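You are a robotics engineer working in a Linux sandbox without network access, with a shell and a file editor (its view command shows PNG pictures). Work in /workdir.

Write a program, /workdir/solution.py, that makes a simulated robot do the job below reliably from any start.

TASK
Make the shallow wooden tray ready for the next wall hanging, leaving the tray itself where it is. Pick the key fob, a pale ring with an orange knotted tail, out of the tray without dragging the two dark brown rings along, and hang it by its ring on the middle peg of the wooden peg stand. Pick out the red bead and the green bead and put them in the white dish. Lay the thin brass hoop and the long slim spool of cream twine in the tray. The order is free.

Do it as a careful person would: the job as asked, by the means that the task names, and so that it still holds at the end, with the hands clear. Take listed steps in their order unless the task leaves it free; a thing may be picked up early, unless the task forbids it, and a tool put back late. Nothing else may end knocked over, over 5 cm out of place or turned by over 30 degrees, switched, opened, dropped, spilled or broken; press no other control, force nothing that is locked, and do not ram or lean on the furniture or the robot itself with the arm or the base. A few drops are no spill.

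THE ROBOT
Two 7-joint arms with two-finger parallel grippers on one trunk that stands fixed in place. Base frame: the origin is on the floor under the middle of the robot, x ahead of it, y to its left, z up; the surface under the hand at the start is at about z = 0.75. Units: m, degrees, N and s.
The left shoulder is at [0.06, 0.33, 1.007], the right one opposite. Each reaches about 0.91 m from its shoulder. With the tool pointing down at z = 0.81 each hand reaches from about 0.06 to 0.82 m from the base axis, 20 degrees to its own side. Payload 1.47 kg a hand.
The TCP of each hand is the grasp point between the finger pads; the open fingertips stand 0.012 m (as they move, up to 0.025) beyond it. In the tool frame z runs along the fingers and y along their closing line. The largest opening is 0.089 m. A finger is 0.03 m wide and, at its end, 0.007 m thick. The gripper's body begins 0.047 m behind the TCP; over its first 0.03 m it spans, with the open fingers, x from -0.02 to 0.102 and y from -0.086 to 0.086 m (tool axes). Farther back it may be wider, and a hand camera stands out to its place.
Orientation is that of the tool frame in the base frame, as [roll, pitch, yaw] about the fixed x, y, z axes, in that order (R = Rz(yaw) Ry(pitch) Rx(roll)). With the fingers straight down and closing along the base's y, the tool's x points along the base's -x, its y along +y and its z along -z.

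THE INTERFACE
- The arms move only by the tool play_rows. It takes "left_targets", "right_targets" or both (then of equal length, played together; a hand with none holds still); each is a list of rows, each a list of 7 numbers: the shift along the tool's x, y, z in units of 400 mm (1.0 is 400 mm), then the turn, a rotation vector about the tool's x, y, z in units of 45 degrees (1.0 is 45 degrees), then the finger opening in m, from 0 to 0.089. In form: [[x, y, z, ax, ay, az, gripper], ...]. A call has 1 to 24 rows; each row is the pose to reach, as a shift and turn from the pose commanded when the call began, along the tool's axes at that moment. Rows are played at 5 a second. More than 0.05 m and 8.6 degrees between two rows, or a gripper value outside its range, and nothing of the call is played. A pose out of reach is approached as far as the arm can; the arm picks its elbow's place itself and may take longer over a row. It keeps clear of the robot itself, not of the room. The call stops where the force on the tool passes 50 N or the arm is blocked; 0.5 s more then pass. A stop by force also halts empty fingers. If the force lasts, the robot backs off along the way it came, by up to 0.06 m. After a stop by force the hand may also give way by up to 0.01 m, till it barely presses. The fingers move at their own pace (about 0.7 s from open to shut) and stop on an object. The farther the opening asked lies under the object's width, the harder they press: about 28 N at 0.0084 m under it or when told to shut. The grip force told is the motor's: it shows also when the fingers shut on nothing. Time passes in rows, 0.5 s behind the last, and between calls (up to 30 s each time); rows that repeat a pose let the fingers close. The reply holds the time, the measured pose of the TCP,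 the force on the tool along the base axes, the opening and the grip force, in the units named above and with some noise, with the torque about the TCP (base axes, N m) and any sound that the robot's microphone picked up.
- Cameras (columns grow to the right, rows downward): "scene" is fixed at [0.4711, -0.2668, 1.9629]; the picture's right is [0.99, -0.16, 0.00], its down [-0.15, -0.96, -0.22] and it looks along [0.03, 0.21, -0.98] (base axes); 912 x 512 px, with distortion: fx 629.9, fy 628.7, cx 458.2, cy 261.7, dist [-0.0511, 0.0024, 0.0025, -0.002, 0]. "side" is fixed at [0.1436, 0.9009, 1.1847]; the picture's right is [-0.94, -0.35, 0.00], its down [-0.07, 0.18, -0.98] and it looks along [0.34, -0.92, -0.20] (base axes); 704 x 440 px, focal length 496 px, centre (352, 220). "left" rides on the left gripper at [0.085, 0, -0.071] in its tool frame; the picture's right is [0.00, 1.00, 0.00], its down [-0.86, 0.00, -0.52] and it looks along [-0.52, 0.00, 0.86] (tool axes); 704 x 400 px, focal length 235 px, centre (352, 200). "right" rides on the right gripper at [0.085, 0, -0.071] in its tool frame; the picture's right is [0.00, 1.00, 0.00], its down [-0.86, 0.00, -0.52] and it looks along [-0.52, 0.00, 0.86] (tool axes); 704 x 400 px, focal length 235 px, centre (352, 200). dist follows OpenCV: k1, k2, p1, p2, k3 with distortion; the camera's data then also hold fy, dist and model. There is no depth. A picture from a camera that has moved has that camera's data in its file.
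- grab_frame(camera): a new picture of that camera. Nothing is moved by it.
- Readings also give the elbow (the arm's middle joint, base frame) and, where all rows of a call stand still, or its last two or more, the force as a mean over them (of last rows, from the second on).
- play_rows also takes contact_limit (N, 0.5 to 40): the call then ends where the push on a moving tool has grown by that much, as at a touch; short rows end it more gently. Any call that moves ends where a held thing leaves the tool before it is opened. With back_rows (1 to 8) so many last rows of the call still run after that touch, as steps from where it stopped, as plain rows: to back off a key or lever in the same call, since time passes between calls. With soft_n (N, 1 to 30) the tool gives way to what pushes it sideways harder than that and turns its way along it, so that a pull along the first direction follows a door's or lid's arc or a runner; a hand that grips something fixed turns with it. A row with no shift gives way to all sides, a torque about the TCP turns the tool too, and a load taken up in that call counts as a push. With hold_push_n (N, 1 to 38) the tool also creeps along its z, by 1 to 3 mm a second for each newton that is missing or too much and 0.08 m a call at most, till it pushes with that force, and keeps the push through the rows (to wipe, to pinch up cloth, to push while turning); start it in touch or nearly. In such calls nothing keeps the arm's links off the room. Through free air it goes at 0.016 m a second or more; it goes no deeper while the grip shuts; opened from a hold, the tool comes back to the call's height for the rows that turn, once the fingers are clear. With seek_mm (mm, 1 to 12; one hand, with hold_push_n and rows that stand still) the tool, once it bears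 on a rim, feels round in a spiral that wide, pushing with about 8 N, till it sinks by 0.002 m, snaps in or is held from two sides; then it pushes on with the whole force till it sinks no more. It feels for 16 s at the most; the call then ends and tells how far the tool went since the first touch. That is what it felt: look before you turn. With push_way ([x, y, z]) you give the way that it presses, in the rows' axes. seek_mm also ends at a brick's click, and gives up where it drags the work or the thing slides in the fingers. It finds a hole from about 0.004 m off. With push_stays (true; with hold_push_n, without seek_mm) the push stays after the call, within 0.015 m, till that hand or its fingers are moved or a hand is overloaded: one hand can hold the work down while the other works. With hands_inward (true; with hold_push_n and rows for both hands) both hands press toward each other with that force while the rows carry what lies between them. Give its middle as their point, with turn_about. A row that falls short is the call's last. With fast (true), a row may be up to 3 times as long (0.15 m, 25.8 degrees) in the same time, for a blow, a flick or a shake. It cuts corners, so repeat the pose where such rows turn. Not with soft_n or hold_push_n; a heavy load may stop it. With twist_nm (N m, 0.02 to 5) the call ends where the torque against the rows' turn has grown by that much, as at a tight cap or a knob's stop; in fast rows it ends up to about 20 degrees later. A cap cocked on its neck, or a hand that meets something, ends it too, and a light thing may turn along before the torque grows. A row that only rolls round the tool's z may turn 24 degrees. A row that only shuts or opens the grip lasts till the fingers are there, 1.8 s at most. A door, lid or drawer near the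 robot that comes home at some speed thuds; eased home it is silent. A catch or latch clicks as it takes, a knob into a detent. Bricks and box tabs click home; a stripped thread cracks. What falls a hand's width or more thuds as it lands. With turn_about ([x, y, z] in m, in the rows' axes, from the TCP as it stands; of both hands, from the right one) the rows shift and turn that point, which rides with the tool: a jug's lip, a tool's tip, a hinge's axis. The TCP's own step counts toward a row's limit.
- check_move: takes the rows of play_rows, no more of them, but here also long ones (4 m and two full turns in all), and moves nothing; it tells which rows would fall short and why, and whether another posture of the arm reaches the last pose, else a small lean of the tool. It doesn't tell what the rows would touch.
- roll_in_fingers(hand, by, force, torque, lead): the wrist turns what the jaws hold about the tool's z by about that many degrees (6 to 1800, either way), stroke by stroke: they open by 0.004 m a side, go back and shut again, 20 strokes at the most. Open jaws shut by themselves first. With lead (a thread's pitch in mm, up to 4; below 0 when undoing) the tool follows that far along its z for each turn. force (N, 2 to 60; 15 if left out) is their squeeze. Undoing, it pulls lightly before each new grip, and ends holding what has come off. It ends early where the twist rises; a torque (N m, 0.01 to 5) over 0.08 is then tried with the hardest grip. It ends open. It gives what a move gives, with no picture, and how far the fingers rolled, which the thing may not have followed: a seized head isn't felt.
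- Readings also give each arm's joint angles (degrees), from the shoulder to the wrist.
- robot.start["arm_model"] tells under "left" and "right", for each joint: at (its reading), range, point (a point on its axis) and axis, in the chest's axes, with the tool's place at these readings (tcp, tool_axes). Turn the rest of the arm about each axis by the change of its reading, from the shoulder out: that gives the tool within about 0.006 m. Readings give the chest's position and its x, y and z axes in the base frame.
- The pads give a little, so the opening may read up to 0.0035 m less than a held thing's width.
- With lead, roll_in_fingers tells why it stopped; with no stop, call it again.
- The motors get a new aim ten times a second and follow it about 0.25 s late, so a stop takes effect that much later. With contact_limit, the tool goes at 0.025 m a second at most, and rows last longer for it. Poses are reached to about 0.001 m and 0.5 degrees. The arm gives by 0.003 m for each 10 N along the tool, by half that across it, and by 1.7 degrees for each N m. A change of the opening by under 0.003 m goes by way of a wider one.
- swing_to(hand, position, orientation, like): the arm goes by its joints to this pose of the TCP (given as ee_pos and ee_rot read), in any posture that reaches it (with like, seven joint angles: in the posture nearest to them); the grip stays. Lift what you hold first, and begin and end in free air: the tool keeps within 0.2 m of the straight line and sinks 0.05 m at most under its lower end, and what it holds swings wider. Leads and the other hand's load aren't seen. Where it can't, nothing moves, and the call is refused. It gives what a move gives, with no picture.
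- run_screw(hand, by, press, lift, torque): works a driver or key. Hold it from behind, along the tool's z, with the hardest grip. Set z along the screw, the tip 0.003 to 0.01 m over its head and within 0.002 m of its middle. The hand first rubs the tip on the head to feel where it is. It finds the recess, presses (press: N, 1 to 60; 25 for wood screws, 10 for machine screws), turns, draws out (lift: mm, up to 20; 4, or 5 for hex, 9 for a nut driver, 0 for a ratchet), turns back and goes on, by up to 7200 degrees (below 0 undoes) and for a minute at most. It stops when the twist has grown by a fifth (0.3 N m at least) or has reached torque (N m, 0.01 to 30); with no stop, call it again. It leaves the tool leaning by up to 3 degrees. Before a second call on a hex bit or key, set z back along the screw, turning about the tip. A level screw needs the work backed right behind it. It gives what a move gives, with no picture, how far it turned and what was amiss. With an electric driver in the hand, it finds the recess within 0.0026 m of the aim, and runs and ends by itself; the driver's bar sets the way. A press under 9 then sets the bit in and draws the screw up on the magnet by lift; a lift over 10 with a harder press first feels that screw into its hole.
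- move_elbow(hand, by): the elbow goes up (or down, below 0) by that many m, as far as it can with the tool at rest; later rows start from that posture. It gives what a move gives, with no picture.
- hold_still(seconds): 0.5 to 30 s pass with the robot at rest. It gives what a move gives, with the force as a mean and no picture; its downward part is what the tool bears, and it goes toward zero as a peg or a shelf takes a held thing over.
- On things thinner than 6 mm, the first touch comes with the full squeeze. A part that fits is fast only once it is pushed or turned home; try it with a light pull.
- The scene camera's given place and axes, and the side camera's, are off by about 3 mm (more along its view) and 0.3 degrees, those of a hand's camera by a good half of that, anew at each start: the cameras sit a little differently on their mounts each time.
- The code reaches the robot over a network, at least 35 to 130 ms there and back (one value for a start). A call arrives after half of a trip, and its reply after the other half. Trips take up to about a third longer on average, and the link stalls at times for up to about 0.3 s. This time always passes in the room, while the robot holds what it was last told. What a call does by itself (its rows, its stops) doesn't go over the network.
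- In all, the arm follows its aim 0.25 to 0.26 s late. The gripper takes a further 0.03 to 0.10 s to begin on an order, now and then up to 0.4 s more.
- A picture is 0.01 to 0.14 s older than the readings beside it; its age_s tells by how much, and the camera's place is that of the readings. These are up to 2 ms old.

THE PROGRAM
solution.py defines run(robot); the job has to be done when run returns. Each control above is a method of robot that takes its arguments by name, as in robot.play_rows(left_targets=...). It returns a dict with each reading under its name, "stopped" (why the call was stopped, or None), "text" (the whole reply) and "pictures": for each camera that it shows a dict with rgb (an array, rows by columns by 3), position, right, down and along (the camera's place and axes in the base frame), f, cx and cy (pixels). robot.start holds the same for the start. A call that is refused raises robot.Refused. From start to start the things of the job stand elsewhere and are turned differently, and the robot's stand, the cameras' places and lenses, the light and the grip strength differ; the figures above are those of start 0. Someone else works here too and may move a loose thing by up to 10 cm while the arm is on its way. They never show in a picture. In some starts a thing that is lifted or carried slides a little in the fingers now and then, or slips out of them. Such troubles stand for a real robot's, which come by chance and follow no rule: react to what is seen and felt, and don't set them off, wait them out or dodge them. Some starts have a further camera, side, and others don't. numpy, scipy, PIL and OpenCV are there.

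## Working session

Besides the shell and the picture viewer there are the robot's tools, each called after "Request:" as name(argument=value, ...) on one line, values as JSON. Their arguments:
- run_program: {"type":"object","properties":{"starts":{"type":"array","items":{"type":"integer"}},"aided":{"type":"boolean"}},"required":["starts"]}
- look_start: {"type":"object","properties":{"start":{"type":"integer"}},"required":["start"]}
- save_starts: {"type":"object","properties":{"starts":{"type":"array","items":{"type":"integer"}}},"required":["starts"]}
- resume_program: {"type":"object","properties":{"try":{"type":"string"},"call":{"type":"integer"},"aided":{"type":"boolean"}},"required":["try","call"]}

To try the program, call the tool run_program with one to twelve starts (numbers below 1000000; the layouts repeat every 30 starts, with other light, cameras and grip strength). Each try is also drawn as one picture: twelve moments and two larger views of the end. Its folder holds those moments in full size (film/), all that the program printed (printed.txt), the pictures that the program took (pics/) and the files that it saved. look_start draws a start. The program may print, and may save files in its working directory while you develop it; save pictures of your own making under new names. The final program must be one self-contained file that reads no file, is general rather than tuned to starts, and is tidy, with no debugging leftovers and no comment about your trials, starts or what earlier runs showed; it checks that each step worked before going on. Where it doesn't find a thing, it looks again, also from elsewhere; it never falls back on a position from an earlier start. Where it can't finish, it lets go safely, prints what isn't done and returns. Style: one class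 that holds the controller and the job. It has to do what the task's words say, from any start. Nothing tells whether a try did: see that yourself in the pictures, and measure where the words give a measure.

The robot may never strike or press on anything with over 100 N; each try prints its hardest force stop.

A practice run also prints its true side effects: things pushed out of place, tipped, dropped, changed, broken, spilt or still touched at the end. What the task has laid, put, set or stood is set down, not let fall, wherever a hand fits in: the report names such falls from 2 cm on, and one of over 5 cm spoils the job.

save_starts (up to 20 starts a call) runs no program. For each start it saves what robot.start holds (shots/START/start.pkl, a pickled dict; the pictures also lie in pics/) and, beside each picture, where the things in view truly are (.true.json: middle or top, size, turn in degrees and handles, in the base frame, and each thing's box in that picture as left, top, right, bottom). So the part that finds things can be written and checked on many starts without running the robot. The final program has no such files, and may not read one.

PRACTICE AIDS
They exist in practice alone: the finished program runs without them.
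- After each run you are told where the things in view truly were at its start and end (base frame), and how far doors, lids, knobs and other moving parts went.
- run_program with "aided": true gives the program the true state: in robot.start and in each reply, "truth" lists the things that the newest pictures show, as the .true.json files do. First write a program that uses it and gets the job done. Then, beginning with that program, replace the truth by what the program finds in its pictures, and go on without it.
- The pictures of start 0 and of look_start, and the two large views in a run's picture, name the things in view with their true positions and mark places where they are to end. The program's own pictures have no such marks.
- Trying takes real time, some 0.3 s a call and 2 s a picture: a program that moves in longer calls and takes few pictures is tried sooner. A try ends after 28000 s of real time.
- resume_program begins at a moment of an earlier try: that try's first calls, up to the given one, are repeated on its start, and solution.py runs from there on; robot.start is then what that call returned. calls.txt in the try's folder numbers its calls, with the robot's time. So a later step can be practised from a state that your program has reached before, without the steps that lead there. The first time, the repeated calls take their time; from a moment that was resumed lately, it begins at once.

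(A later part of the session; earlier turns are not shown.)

Request:
run_program(starts=[13007,27019,141020,253011,365032,477023,589014,701026,813026,925018,37025,149012])

```text
start 13007: the program ran to its end; ended at 290 s after 133 calls; force stops 0; side effects: none; picture: runs/041_start13007/film.png
truly, at the start (base frame, m): knotted key fob middle [0.455, 0.06, 0.761], turned -180.0 degrees; middle peg top [0.775, -0.18, 1.138], turned -90.0 degrees; wooden bead middle [0.38, 0.03, 0.767], turned 90.0 degrees; bead dish middle [0.61, -0.08, 0.767], turned 90.0 degrees; wooden bead middle [0.38, 0.095, 0.767], turned 90.0 degrees; brass hoop middle [0.431, -0.297, 0.752], turned 76.0 degrees; ring tray top [0.42, 0.02, 0.755], turned 90.0 degrees; twine spool middle [0.764, 0.27, 0.77], turned -124.0 degrees; ring tray middle [0.42, 0.02, 0.763], turned 90.0 degrees; small wooden ring middle [0.46, -0.06, 0.761], turned 90.0 degrees; large wooden ring middle [0.385, -0.055, 0.761], turned 90.0 degrees
truly, at the end (base frame, m): knotted key fob middle [0.783, -0.179, 1.079], turned -90.0 degrees; middle peg top [0.775, -0.18, 1.138], turned -90.0 degrees; wooden bead middle [0.595, -0.101, 0.766], turned 115.0 degrees; bead dish middle [0.61, -0.08, 0.767], turned 90.0 degrees; wooden bead middle [0.643, -0.066, 0.766], turned 112.0 degrees; brass hoop middle [0.428, 0.074, 0.758], turned 79.0 degrees; ring tray top [0.42, 0.02, 0.755], turned 90.0 degrees; twine spool middle [0.428, 0.052, 0.777], turned 25.0 degrees; ring tray middle [0.42, 0.02, 0.763], turned 90.0 degrees; small wooden ring middle [0.46, -0.06, 0.761], turned 90.0 degrees; large wooden ring middle [0.385, -0.055, 0.761], turned 90.0 degrees; working cord middle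 [0.453, 0.388, 0.752]; working cord middle [0.462, 0.379, 0.752]; working cord middle [0.349, 0.484, 0.738]; working cord middle [0.47, 0.371, 0.752]; half-knotted macrame middle [0.482, 0.533, 0.762], turned 90.0 degrees
truly, parts that move: phone side button slides from 0 (shut) to 1 (open) mm: -0 at the start, -0 to -0 on the way, -0 at the end
All is in its place.

start 27019: the program ran to its end; ended at 296 s after 133 calls; force stops 0; side effects: none; picture: runs/041_start27019/film.png
truly, at the start (base frame, m): knotted key fob middle [0.355, 0.06, 0.761], turned 180.0 degrees; middle peg top [0.675, -0.18, 1.138], turned -90.0 degrees; wooden bead middle [0.28, 0.03, 0.767], turned 90.0 degrees; bead dish middle [0.51, -0.08, 0.767], turned 90.0 degrees; wooden bead middle [0.28, 0.095, 0.767], turned 90.0 degrees; brass hoop middle [0.331, -0.32, 0.752], turned -71.0 degrees; ring tray top [0.32, 0.02, 0.755], turned 90.0 degrees; twine spool middle [0.664, 0.27, 0.77], turned -124.0 degrees; ring tray middle [0.32, 0.02, 0.763], turned 90.0 degrees; small wooden ring middle [0.36, -0.06, 0.761], turned 90.0 degrees; large wooden ring middle [0.285, -0.055, 0.761], turned 90.0 degrees
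truly, at the end (base frame, m): knotted key fob middle [0.684, -0.18, 1.079], turned -90.0 degrees; middle peg top [0.675, -0.18, 1.138], turned -90.0 degrees; wooden bead middle [0.495, -0.107, 0.766], turned 104.0 degrees; bead dish middle [0.51, -0.08, 0.767], turned 90.0 degrees; wooden bead middle [0.551, -0.075, 0.766], turned -52.0 degrees; brass hoop middle [0.331, 0.063, 0.758], turned -72.0 degrees; ring tray top [0.32, 0.02, 0.755], turned 90.0 degrees; twine spool middle [0.319, 0.059, 0.779], turned -134.0 degrees; ring tray middle [0.32, 0.02, 0.763], turned 90.0 degrees; small wooden ring middle [0.36, -0.06, 0.761], turned 90.0 degrees; large wooden ring middle [0.285, -0.055, 0.761], turned 90.0 degrees; half-knotted macrame middle [0.382, 0.533, 0.762], turned 90.0 degrees; working cord middle [0.353, 0.388, 0.752]; working cord middle [0.362, 0.379, 0.752]; working cord middle [0.37, 0.371, 0.752]; working cord middle [0.386, 0.364, 0.752]
truly, parts that move: phone side button slides from 0 (shut) to 1 (open) mm: -0 at the start, -0 to -0 on the way, -0 at the end
All is in its place.

start 141020: the program ran to its end; ended at 274 s after 119 calls; force stops 0; side effects: none; picture: runs/041_start141020/film.png
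truly, at the start (base frame, m): knotted key fob middle [0.355, 0.11, 0.761], turned 180.0 degrees; middle peg top [0.675, -0.13, 1.138], turned -90.0 degrees; wooden bead middle [0.28, 0.08, 0.767], turned 90.0 degrees; bead dish middle [0.51, -0.03, 0.767], turned 90.0 degrees; wooden bead middle [0.28, 0.145, 0.767], turned 90.0 degrees; brass hoop middle [0.366, -0.322, 0.752], turned 29.0 degrees; ring tray top [0.32, 0.07, 0.755], turned 90.0 degrees; twine spool middle [0.664, 0.32, 0.77], turned -124.0 degrees; ring tray middle [0.32, 0.07, 0.763], turned 90.0 degrees; small wooden ring middle [0.36, -0.01, 0.761], turned 90.0 degrees; large wooden ring middle [0.285, -0.005, 0.761], turned 90.0 degrees
truly, at the end (base frame, m): knotted key fob middle [0.684, -0.13, 1.079], turned -90.0 degrees; middle peg top [0.675, -0.13, 1.138], turned -90.0 degrees; wooden bead middle [0.539, -0.021, 0.766], turned 110.0 degrees; bead dish middle [0.51, -0.03, 0.767], turned 90.0 degrees; wooden bead middle [0.495, -0.051, 0.766], turned -9.0 degrees; brass hoop middle [0.324, 0.116, 0.758], turned 31.0 degrees; ring tray top [0.321, 0.07, 0.755], turned 90.0 degrees; twine spool middle [0.324, 0.1, 0.778], turned -146.0 degrees; ring tray middle [0.321, 0.07, 0.763], turned 90.0 degrees; small wooden ring middle [0.36, -0.01, 0.761], turned 90.0 degrees; large wooden ring middle [0.285, -0.005, 0.761], turned 90.0 degrees; working cord middle [0.362, 0.429, 0.752]; working cord middle [0.37, 0.421, 0.752]; working cord middle [0.353, 0.438, 0.752]; working cord middle [0.386, 0.414, 0.752]; working cord middle [0.377, 0.413, 0.752]
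truly, parts that move: phone side button slides from 0 (shut) to 1 (open) mm: -0 at the start, -0 to -0 on the way, -0 at the end
All is in its place.

start 253011: the program ran to its end; ended at 274 s after 119 calls; force stops 0; side effects: none; picture: runs/041_start253011/film.png
truly, at the start (base frame, m): knotted key fob middle [0.35, 0.052, 0.761], turned -4.0 degrees; middle peg top [0.775, -0.18, 1.138], turned -90.0 degrees; wooden bead middle [0.427, 0.077, 0.767], turned -94.0 degrees; bead dish middle [0.61, -0.08, 0.767], turned 90.0 degrees; wooden bead middle [0.423, 0.013, 0.767], turned -94.0 degrees; brass hoop middle [0.457, -0.319, 0.752], turned -149.0 degrees; ring tray top [0.388, 0.09, 0.755], turned -94.0 degrees; twine spool middle [0.764, 0.27, 0.77], turned -124.0 degrees; ring tray middle [0.388, 0.09, 0.763], turned -94.0 degrees; small wooden ring middle [0.353, 0.172, 0.761], turned -94.0 degrees; large wooden ring middle [0.428, 0.163, 0.761], turned -94.0 degrees
truly, at the end (base frame, m): knotted key fob middle [0.788, -0.18, 1.078], turned -88.0 degrees; middle peg top [0.775, -0.18, 1.138], turned -90.0 degrees; wooden bead middle [0.593, -0.102, 0.766], turned -69.0 degrees; bead dish middle [0.61, -0.08, 0.767], turned 90.0 degrees; wooden bead middle [0.636, -0.068, 0.766], turned -65.0 degrees; brass hoop middle [0.376, 0.046, 0.758], turned -149.0 degrees; ring tray top [0.388, 0.09, 0.755], turned -94.0 degrees; twine spool middle [0.39, 0.045, 0.778], turned -141.0 degrees; ring tray middle [0.388, 0.09, 0.763], turned -94.0 degrees; small wooden ring middle [0.353, 0.173, 0.761], turned -94.0 degrees; large wooden ring middle [0.428, 0.163, 0.761], turned -94.0 degrees; working cord middle [0.453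, 0.388, 0.752]; working cord middle [0.462, 0.379, 0.752]; working cord middle [0.47, 0.371, 0.752]; half-knotted macrame middle [0.482, 0.533, 0.762], turned 90.0 degrees; working cord middle [0.477, 0.363, 0.752]
truly, parts that move: phone side button slides from 0 (shut) to 1 (open) mm: -0 at the start, -0 to -0 on the way, -0 at the end
All is in its place.

start 365032: the program ran to its end; ended at 285 s after 126 calls; force stops 0; side effects: none; picture: runs/041_start365032/film.png
truly, at the start (base frame, m): knotted key fob middle [0.425, 0.029, 0.761], turned -180.0 degrees; middle peg top [0.775, -0.18, 1.138], turned -90.0 degrees; wooden bead middle [0.35, -0.001, 0.767], turned 91.0 degrees; bead dish middle [0.61, -0.08, 0.767], turned 90.0 degrees; wooden bead middle [0.349, 0.064, 0.767], turned 91.0 degrees; brass hoop middle [0.377, -0.309, 0.752], turned -44.0 degrees; ring tray top [0.39, -0.011, 0.755], turned 91.0 degrees; twine spool middle [0.764, 0.27, 0.77], turned -124.0 degrees; ring tray middle [0.39, -0.011, 0.763], turned 91.0 degrees; small wooden ring middle [0.431, -0.091, 0.761], turned 90.0 degrees; large wooden ring middle [0.356, -0.086, 0.761], turned 90.0 degrees
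truly, at the end (base frame, m): knotted key fob middle [0.787, -0.177, 1.078], turned -91.0 degrees; middle peg top [0.775, -0.18, 1.138], turned -90.0 degrees; wooden bead middle [0.592, -0.103, 0.766], turned 117.0 degrees; bead dish middle [0.61, -0.08, 0.767], turned 90.0 degrees; wooden bead middle [0.637, -0.067, 0.766], turned 126.0 degrees; brass hoop middle [0.403, 0.036, 0.758], turned -45.0 degrees; ring tray top [0.391, -0.011, 0.755], turned 90.0 degrees; twine spool middle [0.404, 0.024, 0.779], turned -150.0 degrees; ring tray middle [0.391, -0.011, 0.763], turned 90.0 degrees; small wooden ring middle [0.431, -0.091, 0.761], turned 90.0 degrees; large wooden ring middle [0.356, -0.086, 0.761], turned 90.0 degrees; working cord middle [0.453, 0.388, 0.752]; working cord middle [0.462, 0.379, 0.752]; working cord middle [0.35, 0.484, 0.738]; working cord middle [0.47, 0.371, 0.752]; half-knotted macrame middle [0.482, 0.533, 0.762], turned 90.0 degrees
truly, parts that move: phone side button slides from 0 (shut) to 1 (open) mm: -0 at the start, -0 to -0 on the way, -0 at the end
All is in its place.

start 477023: the program ran to its end; ended at 275 s after 119 calls; force stops 0; side effects: none; picture: runs/041_start477023/film.png
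truly, at the start (base frame, m): knotted key fob middle [0.364, 0.194, 0.761], turned 179.0 degrees; middle peg top [0.725, -0.13, 1.138], turned -90.0 degrees; wooden bead middle [0.289, 0.165, 0.767], turned 89.0 degrees; bead dish middle [0.56, -0.03, 0.767], turned 90.0 degrees; wooden bead middle [0.29, 0.23, 0.767], turned 89.0 degrees; brass hoop middle [0.415, -0.222, 0.752], turned 102.0 degrees; ring tray top [0.329, 0.155, 0.755], turned 89.0 degrees; twine spool middle [0.714, 0.32, 0.77], turned -124.0 degrees; ring tray middle [0.329, 0.155, 0.763], turned 89.0 degrees; small wooden ring middle [0.368, 0.075, 0.761], turned 89.0 degrees; large wooden ring middle [0.293, 0.08, 0.761], turned 89.0 degrees
truly, at the end (base frame, m): knotted key fob middle [0.734, -0.13, 1.079], turned -91.0 degrees; middle peg top [0.725, -0.13, 1.138], turned -90.0 degrees; wooden bead middle [0.543, -0.054, 0.766], turned 107.0 degrees; bead dish middle [0.56, -0.03, 0.767], turned 90.0 degrees; wooden bead middle [0.593, -0.021, 0.766], turned 105.0 degrees; brass hoop middle [0.343, 0.196, 0.758], turned 102.0 degrees; ring tray top [0.329, 0.155, 0.755], turned 89.0 degrees; twine spool middle [0.324, 0.199, 0.778], turned -131.0 degrees; ring tray middle [0.329, 0.155, 0.763], turned 89.0 degrees; small wooden ring middle [0.368, 0.075, 0.761], turned 89.0 degrees; large wooden ring middle [0.293, 0.08, 0.761], turned 89.0 degrees; working cord middle [0.403, 0.438, 0.752]; working cord middle [0.412, 0.429, 0.752]; working cord middle [0.42, 0.421, 0.752]; working cord middle [0.427, 0.413, 0.752]; working cord middle [0.436, 0.414, 0.752]
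truly, parts that move: phone side button slides from 0 (shut) to 1 (open) mm: -0 at the start, -0 to -0 on the way, -0 at the end
All is in its place.

start 589014: the program ran to its end; ended at 287 s after 126 calls; force stops 0; side effects: none; picture: runs/041_start589014/film.png
truly, at the start (base frame, m): knotted key fob middle [0.418, 0.085, 0.761], turned 174.0 degrees; middle peg top [0.775, -0.18, 1.138], turned -90.0 degrees; wooden bead middle [0.34, 0.063, 0.767], turned 84.0 degrees; bead dish middle [0.61, -0.08, 0.767], turned 90.0 degrees; wooden bead middle [0.347, 0.128, 0.767], turned 84.0 degrees; brass hoop middle [0.56, -0.244, 0.752], turned 86.0 degrees; ring tray top [0.379, 0.049, 0.755], turned 84.0 degrees; twine spool middle [0.764, 0.27, 0.77], turned -124.0 degrees; ring tray middle [0.379, 0.049, 0.763], turned 84.0 degrees; small wooden ring middle [0.41, -0.035, 0.761], turned 84.0 degrees; large wooden ring middle [0.336, -0.022, 0.761], turned 84.0 degrees
truly, at the end (base frame, m): knotted key fob middle [0.782, -0.18, 1.079], turned -90.0 degrees; middle peg top [0.775, -0.18, 1.138], turned -90.0 degrees; wooden bead middle [0.594, -0.105, 0.766], turned 112.0 degrees; bead dish middle [0.61, -0.08, 0.767], turned 90.0 degrees; wooden bead middle [0.653, -0.065, 0.766], turned -24.0 degrees; brass hoop middle [0.395, 0.093, 0.758], turned 84.0 degrees; ring tray top [0.38, 0.049, 0.755], turned 84.0 degrees; twine spool middle [0.38, 0.075, 0.778], turned -169.0 degrees; ring tray middle [0.38, 0.049, 0.763], turned 84.0 degrees; small wooden ring middle [0.411, -0.035, 0.761], turned 84.0 degrees; large wooden ring middle [0.337, -0.022, 0.761], turned 84.0 degrees; working cord middle [0.453, 0.388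, 0.752]; working cord middle [0.462, 0.379, 0.752]; working cord middle [0.35, 0.484, 0.738]; working cord middle [0.47, 0.371, 0.752]; half-knotted macrame middle [0.482, 0.533, 0.762], turned 90.0 degrees
truly, parts that move: phone side button slides from 0 (shut) to 1 (open) mm: -0 at the start, -0 to -0 on the way, -0 at the end
All is in its place.

start 701026: the program ran to its end; ended at 286 s after 119 calls; force stops 0; side effects: none; picture: runs/041_start701026/film.png
truly, at the start (base frame, m): knotted key fob middle [0.324, 0.055, 0.761], turned 178.0 degrees; middle peg top [0.675, -0.18, 1.138], turned -90.0 degrees; wooden bead middle [0.247, 0.028, 0.767], turned 88.0 degrees; bead dish middle [0.51, -0.08, 0.767], turned 90.0 degrees; wooden bead middle [0.25, 0.092, 0.767], turned 88.0 degrees; brass hoop middle [0.251, -0.314, 0.752], turned -2.0 degrees; ring tray top [0.287, 0.016, 0.755], turned 88.0 degrees; twine spool middle [0.664, 0.27, 0.77], turned -124.0 degrees; ring tray middle [0.287, 0.016, 0.763], turned 88.0 degrees; small wooden ring middle [0.324, -0.065, 0.761], turned 88.0 degrees; large wooden ring middle [0.249, -0.058, 0.761], turned 88.0 degrees
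truly, at the end (base frame, m): knotted key fob middle [0.686, -0.179, 1.079], turned -90.0 degrees; middle peg top [0.675, -0.18, 1.138], turned -90.0 degrees; wooden bead middle [0.488, -0.106, 0.766], turned 104.0 degrees; bead dish middle [0.51, -0.08, 0.767], turned 90.0 degrees; wooden bead middle [0.55, -0.065, 0.766], turned -24.0 degrees; brass hoop middle [0.286, 0.062, 0.758], turned -3.0 degrees; ring tray top [0.287, 0.016, 0.755], turned 88.0 degrees; twine spool middle [0.296, 0.045, 0.777], turned -155.0 degrees; ring tray middle [0.287, 0.016, 0.763], turned 88.0 degrees; small wooden ring middle [0.324, -0.065, 0.761], turned 88.0 degrees; large wooden ring middle [0.249, -0.058, 0.761], turned 88.0 degrees; half-knotted macrame middle [0.382, 0.533, 0.762], turned 90.0 degrees; working cord middle [0.353, 0.388, 0.752]; working cord middle [0.362, 0.379, 0.752]; working cord middle [0.37, 0.371, 0.752]; working cord middle [0.386, 0.364, 0.752]
truly, parts that move: phone side button slides from 0 (shut) to 1 (open) mm: -0 at the start, -0 to -0 on the way, -0 at the end
All is in its place.

start 813026: the program ran to its end; ended at 291 s after 128 calls; force stops 0; side effects: none; picture: runs/041_start813026/film.png
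truly, at the start (base frame, m): knotted key fob middle [0.248, -0.079, 0.761], turned 8.0 degrees; middle peg top [0.675, -0.18, 1.138], turned -90.0 degrees; wooden bead middle [0.318, -0.039, 0.767], turned -82.0 degrees; bead dish middle [0.51, -0.08, 0.767], turned 90.0 degrees; wooden bead middle [0.327, -0.104, 0.767], turned -82.0 degrees; brass hoop middle [0.319, -0.308, 0.752], turned 173.0 degrees; ring tray top [0.277, -0.035, 0.755], turned -82.0 degrees; twine spool middle [0.664, 0.27, 0.77], turned -124.0 degrees; ring tray middle [0.277, -0.035, 0.763], turned -82.0 degrees; small wooden ring middle [0.226, 0.039, 0.761], turned -82.0 degrees; large wooden ring middle [0.301, 0.044, 0.761], turned -82.0 degrees
truly, at the end (base frame, m): knotted key fob middle [0.687, -0.18, 1.078], turned -89.0 degrees; middle peg top [0.675, -0.18, 1.138], turned -90.0 degrees; wooden bead middle [0.49, -0.104, 0.766], turned -66.0 degrees; bead dish middle [0.51, -0.08, 0.767], turned 90.0 degrees; wooden bead middle [0.542, -0.067, 0.766], turned -61.0 degrees; brass hoop middle [0.277, -0.081, 0.758], turned 173.0 degrees; ring tray top [0.279, -0.034, 0.755], turned -81.0 degrees; twine spool middle [0.27, -0.072, 0.778], turned -133.0 degrees; ring tray middle [0.279, -0.034, 0.763], turned -81.0 degrees; small wooden ring middle [0.227, 0.039, 0.761], turned -81.0 degrees; large wooden ring middle [0.302, 0.046, 0.761], turned -81.0 degrees; half-knotted macrame middle [0.382, 0.533, 0.762], turned 90.0 degrees; working cord middle [0.353, 0.388, 0.752]; working cord middle [0.362, 0.379, 0.752]; working cord middle [0.37, 0.371, 0.752]; working cord middle [0.386, 0.364, 0.752]
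truly, parts that move: phone side button slides from 0 (shut) to 1 (open) mm: -0 at the start, -0 to -0 on the way, -0 at the end
All is in its place.

start 925018: the program ran to its end; ended at 276 s after 119 calls; force stops 0; side effects: none; picture: runs/041_start925018/film.png
truly, at the start (base frame, m): knotted key fob middle [0.401, -0.007, 0.761], turned -178.0 degrees; middle peg top [0.725, -0.18, 1.138], turned -90.0 degrees; wooden bead middle [0.327, -0.039, 0.767], turned 92.0 degrees; bead dish middle [0.56, -0.08, 0.767], turned 90.0 degrees; wooden bead middle [0.324, 0.025, 0.767], turned 92.0 degrees; brass hoop middle [0.371, -0.423, 0.752], turned -42.0 degrees; ring tray top [0.367, -0.048, 0.755], turned 92.0 degrees; twine spool middle [0.714, 0.27, 0.77], turned -124.0 degrees; ring tray middle [0.367, -0.048, 0.763], turned 92.0 degrees; small wooden ring middle [0.41, -0.126, 0.761], turned 92.0 degrees; large wooden ring middle [0.335, -0.124, 0.761], turned 92.0 degrees
truly, at the end (base frame, m): knotted key fob middle [0.734, -0.18, 1.079], turned -89.0 degrees; middle peg top [0.725, -0.18, 1.138], turned -90.0 degrees; wooden bead middle [0.592, -0.067, 0.766], turned 107.0 degrees; bead dish middle [0.56, -0.08, 0.767], turned 90.0 degrees; wooden bead middle [0.547, -0.098, 0.766], turned -19.0 degrees; brass hoop middle [0.375, 0.001, 0.758], turned -42.0 degrees; ring tray top [0.367, -0.048, 0.755], turned 92.0 degrees; twine spool middle [0.383, -0.015, 0.778], turned 126.0 degrees; ring tray middle [0.367, -0.048, 0.763], turned 92.0 degrees; small wooden ring middle [0.41, -0.126, 0.761], turned 92.0 degrees; large wooden ring middle [0.335, -0.124, 0.761], turned 92.0 degrees; working cord middle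 [0.403, 0.388, 0.752]; working cord middle [0.412, 0.379, 0.752]; half-knotted macrame middle [0.432, 0.533, 0.762], turned 90.0 degrees; working cord middle [0.42, 0.371, 0.752]; working cord middle [0.427, 0.363, 0.752]
truly, parts that move: phone side button slides from 0 (shut) to 1 (open) mm: -0 at the start, -0 to -0 on the way, -0 at the end
All is in its place.

start 37025: the program ran to its end; ended at 276 s after 126 calls; force stops 0; side effects: none; picture: runs/041_start37025/film.png
truly, at the start (base frame, m): knotted key fob middle [0.288, -0.076, 0.761], turned -1.0 degrees; middle peg top [0.725, -0.18, 1.138], turned -90.0 degrees; wooden bead middle [0.363, -0.047, 0.767], turned -91.0 degrees; bead dish middle [0.56, -0.08, 0.767], turned 90.0 degrees; wooden bead middle [0.362, -0.112, 0.767], turned -91.0 degrees; brass hoop middle [0.349, -0.265, 0.752], turned -11.0 degrees; ring tray top [0.323, -0.037, 0.755], turned -91.0 degrees; twine spool middle [0.714, 0.27, 0.77], turned -124.0 degrees; ring tray middle [0.323, -0.037, 0.763], turned -91.0 degrees; small wooden ring middle [0.284, 0.043, 0.761], turned -91.0 degrees; large wooden ring middle [0.359, 0.038, 0.761], turned -91.0 degrees
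truly, at the end (base frame, m): knotted key fob middle [0.735, -0.179, 1.078], turned -90.0 degrees; middle peg top [0.725, -0.18, 1.138], turned -90.0 degrees; wooden bead middle [0.542, -0.106, 0.766], turned -65.0 degrees; bead dish middle [0.56, -0.08, 0.767], turned 90.0 degrees; wooden bead middle [0.596, -0.069, 0.766], turned -64.0 degrees; brass hoop middle [0.311, -0.085, 0.758], turned -15.0 degrees; ring tray top [0.323, -0.037, 0.755], turned -91.0 degrees; twine spool middle [0.312, -0.079, 0.778], turned -142.0 degrees; ring tray middle [0.323, -0.037, 0.763], turned -91.0 degrees; small wooden ring middle [0.284, 0.044, 0.761], turned -91.0 degrees; large wooden ring middle [0.359, 0.038, 0.761], turned -91.0 degrees; working cord middle [0.403, 0.388, 0.752]; working cord middle [0.412, 0.379, 0.752]; half-knotted macrame middle [0.432, 0.533, 0.762], turned 90.0 degrees; working cord middle [0.42, 0.371, 0.752]; working cord middle [0.427, 0.363, 0.752]
truly, parts that move: phone side button slides from 0 (shut) to 1 (open) mm: -0 at the start, -0 to -0 on the way, -0 at the end
All is in its place.

start 149012: the program ran to its end; ended at 281 s after 126 calls; force stops 0; side effects: none; picture: runs/041_start149012/film.png
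truly, at the start (base frame, m): knotted key fob middle [0.323, 0.063, 0.761], turned 0.0 degrees; middle peg top [0.725, -0.13, 1.138], turned -90.0 degrees; wooden bead middle [0.398, 0.093, 0.767], turned -90.0 degrees; bead dish middle [0.56, -0.03, 0.767], turned 90.0 degrees; wooden bead middle [0.398, 0.028, 0.767], turned -90.0 degrees; brass hoop middle [0.329, -0.338, 0.752], turned -113.0 degrees; ring tray top [0.358, 0.103, 0.755], turned -90.0 degrees; twine spool middle [0.714, 0.32, 0.77], turned -124.0 degrees; ring tray middle [0.358, 0.103, 0.763], turned -90.0 degrees; small wooden ring middle [0.318, 0.183, 0.761], turned -90.0 degrees; large wooden ring middle [0.393, 0.178, 0.761], turned -90.0 degrees
truly, at the end (base frame, m): knotted key fob middle [0.736, -0.13, 1.078], turned -90.0 degrees; middle peg top [0.725, -0.13, 1.138], turned -90.0 degrees; wooden bead middle [0.544, -0.055, 0.766], turned -71.0 degrees; bead dish middle [0.56, -0.03, 0.767], turned 90.0 degrees; wooden bead middle [0.592, -0.018, 0.766], turned -78.0 degrees; brass hoop middle [0.351, 0.053, 0.758], turned -113.0 degrees; ring tray top [0.359, 0.103, 0.755], turned -90.0 degrees; twine spool middle [0.344, 0.065, 0.778], turned -146.0 degrees; ring tray middle [0.359, 0.103, 0.763], turned -90.0 degrees; small wooden ring middle [0.319, 0.183, 0.761], turned -90.0 degrees; large wooden ring middle [0.394, 0.179, 0.761], turned -90.0 degrees; working cord middle [0.403, 0.438, 0.752]; working cord middle [0.412, 0.429, 0.752]; working cord middle [0.42, 0.421, 0.752]; working cord middle [0.427, 0.413, 0.752]; working cord middle [0.436, 0.414, 0.752]
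truly, parts that move: phone side button slides from 0 (shut) to 1 (open) mm: -0 at the start, -0 to -0 on the way, -0 at the end
All is in its place.
```

```bash
cd /workdir; for d in runs/04[01]_*; do cmp -s $d/solution.py solution.py || echo differs $d; done; cmp solution.py dev/job_v10.py && echo same; grep -nE "truth|open\(|pickle|start ?[0-9]|debug|TODO" solution.py; wc -l solution.py; cat runs/04[01]_*/printed.txt | sort | uniq -c; python3 - <<'E'
import glob,cv2,numpy as np
ims=[]
for d in sorted(glob.glob('runs/041_*')):
    im=cv2.imread(d+'/film.png')[400:600,960:1280]
    im=cv2.resize(im,(480,300),interpolation=cv2.INTER_CUBIC); cv2.putText(im,d.split('start')[1],(90,16),0,0.55,(0,255,255),2); ims.append(im)
cv2.imwrite('dev/m1.png',np.vstack([np.hstack(ims[i:i+4]) for i in range(0,12,4)]))
fs=sorted(glob.glob('runs/040_start35013/pics/*_right.png'))[16:24]
t=[cv2.resize(cv2.imread(f),(440,250)) for f in fs]
cv2.imwrite('dev/m2.png',np.vstack([np.hstack(t[:4]),np.hstack(t[4:])]))
E
sed -n 66,100p runs/040_start35013/calls.txt | tr '\n' ';'
```

```text
same
1050 solution.py
     24 All is in its place.
      1 hoop: it slipped out of the fingers.
      3 hoop: the fingers missed it.
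66 167.5 s swing_to;67 170.1 s play_rows;68 170.2 s grab_frame;69 173.5 s play_rows;70 173.7 s grab_frame;71 175.0 s play_rows;72 177.4 s play_rows;73 179.1 s play_rows;74 180.3 s play_rows;75 181.9 s play_rows;76 183.6 s play_rows;77 184.6 s play_rows;78 185.8 s play_rows;79 186.6 s play_rows;80 188.3 s play_rows;81 189.5 s play_rows;82 191.1 s play_rows;83 192.5 s play_rows;84 193.5 s play_rows;85 195.1 s play_rows;86 196.1 s play_rows;87 197.7 s play_rows;88 197.8 s grab_frame;89 201.1 s play_rows;90 201.2 s grab_frame;91 202.8 s play_rows;92 205.4 s play_rows;93 207.1 s play_rows;94 208.3 s play_rows;95 210.3 s play_rows;96 213.0 s play_rows;97 214.8 s play_rows;98 216.4 s play_rows;99 216.6 s grab_frame;100 219.9 s play_rows;
```

View /workdir/dev/m1.png

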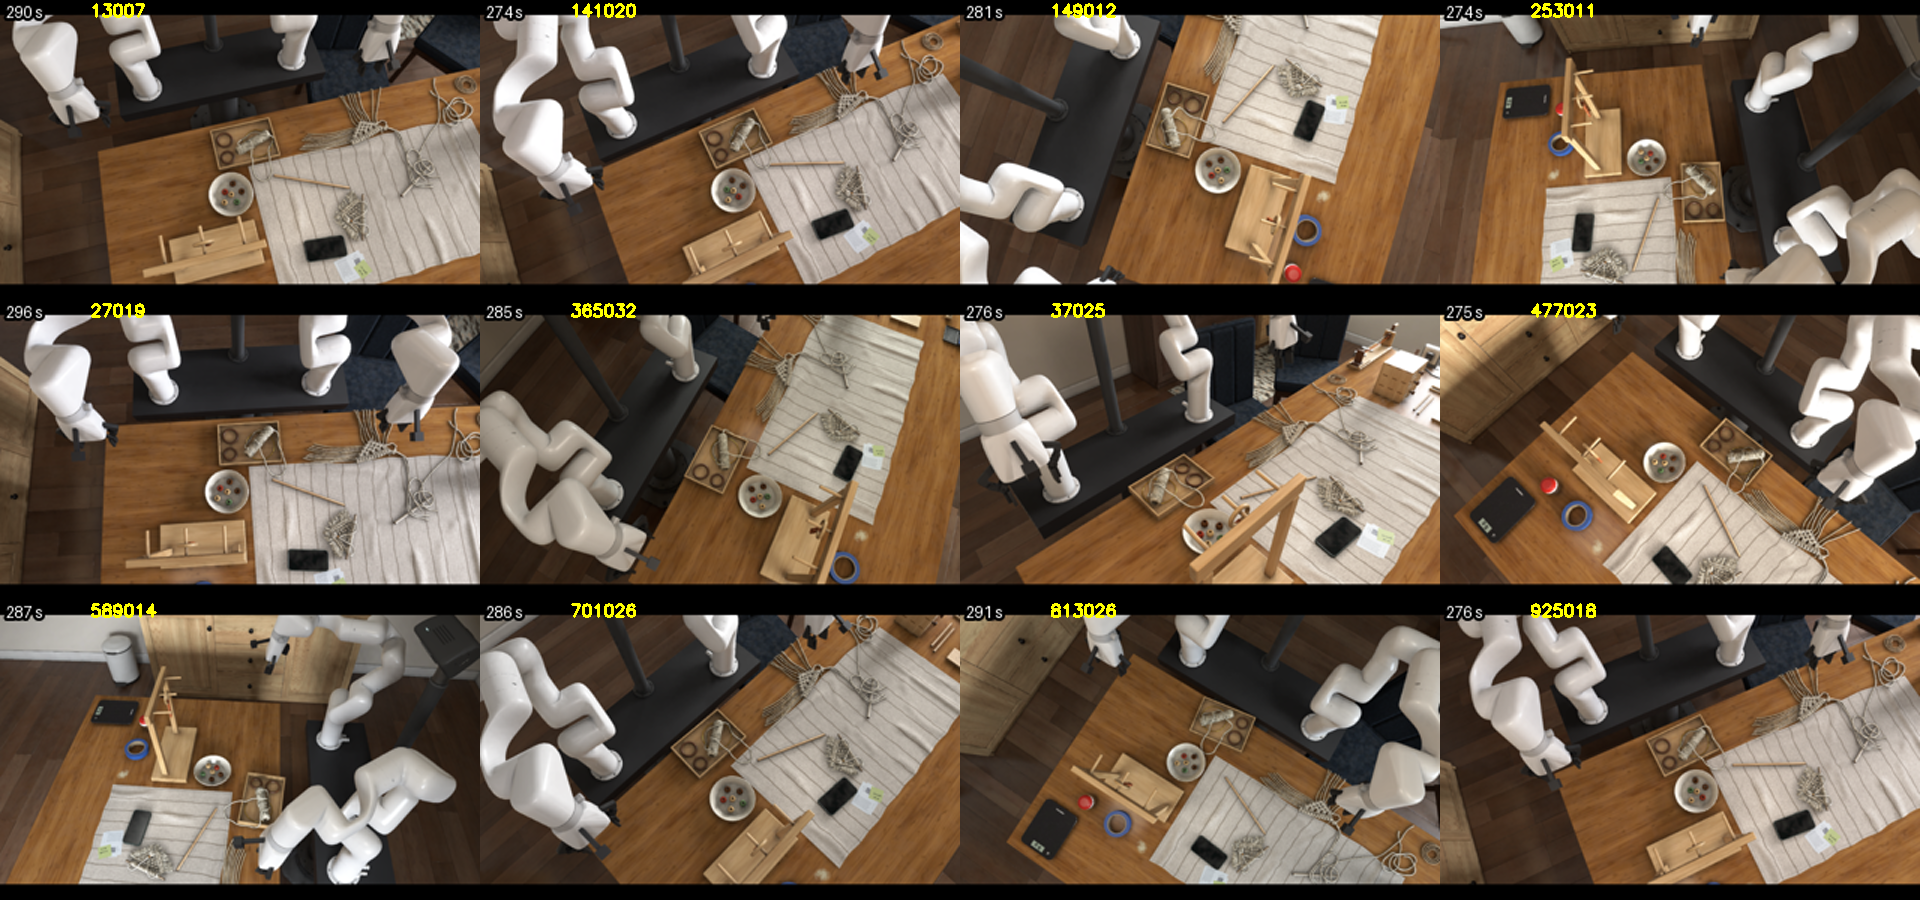

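View /workdir/dev/m2.png

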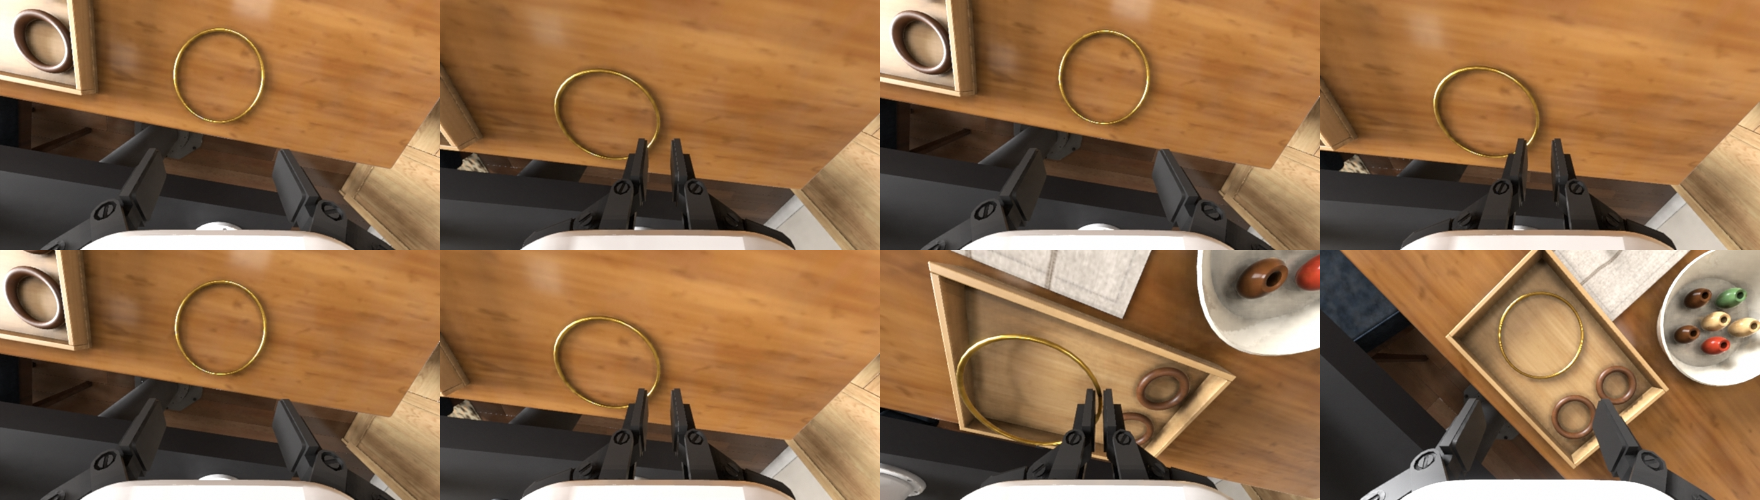

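View /workdir/runs/041_start701026/film.png

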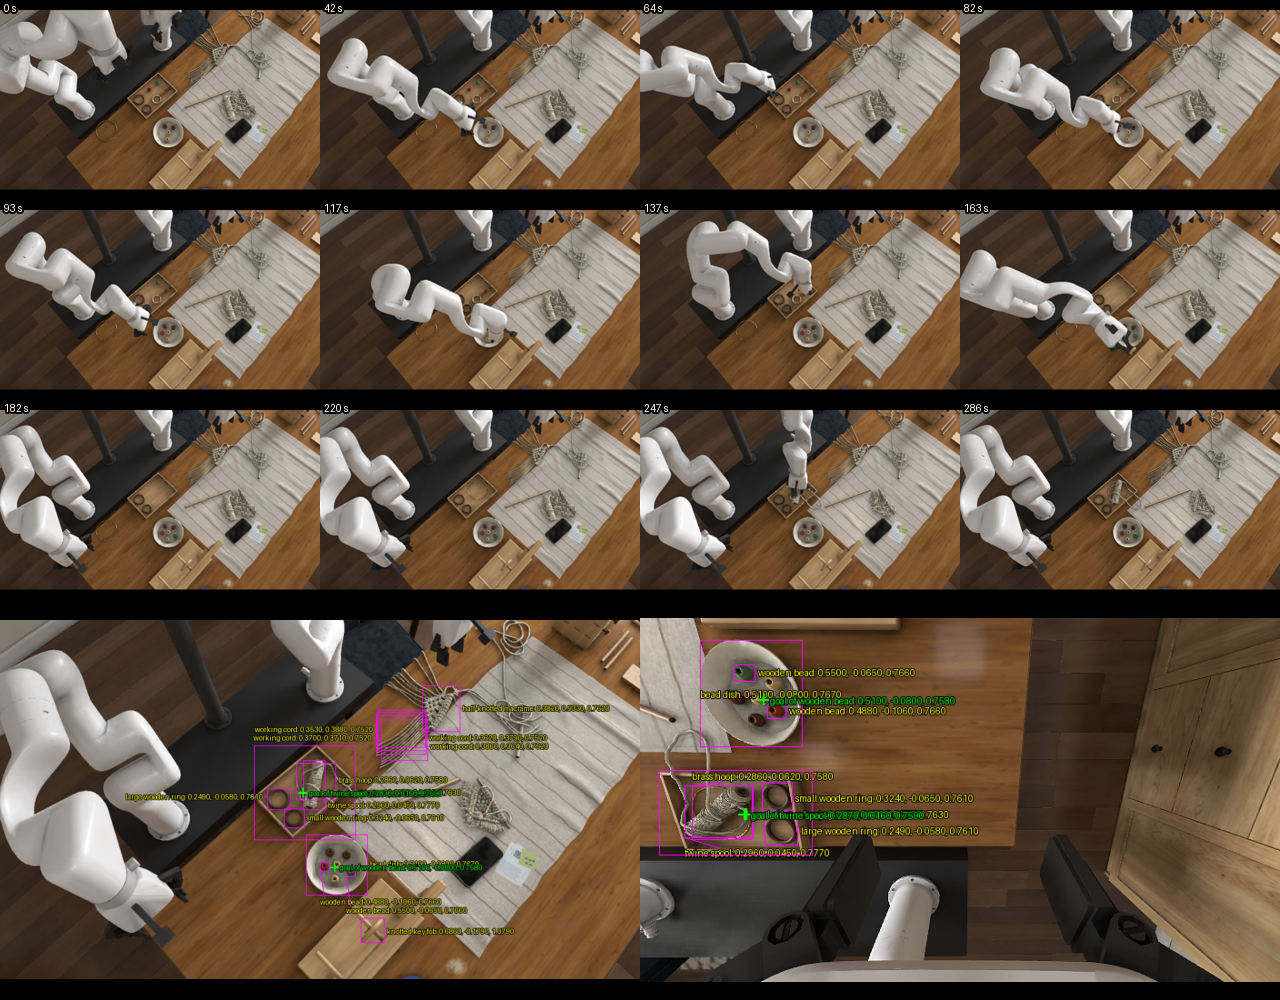

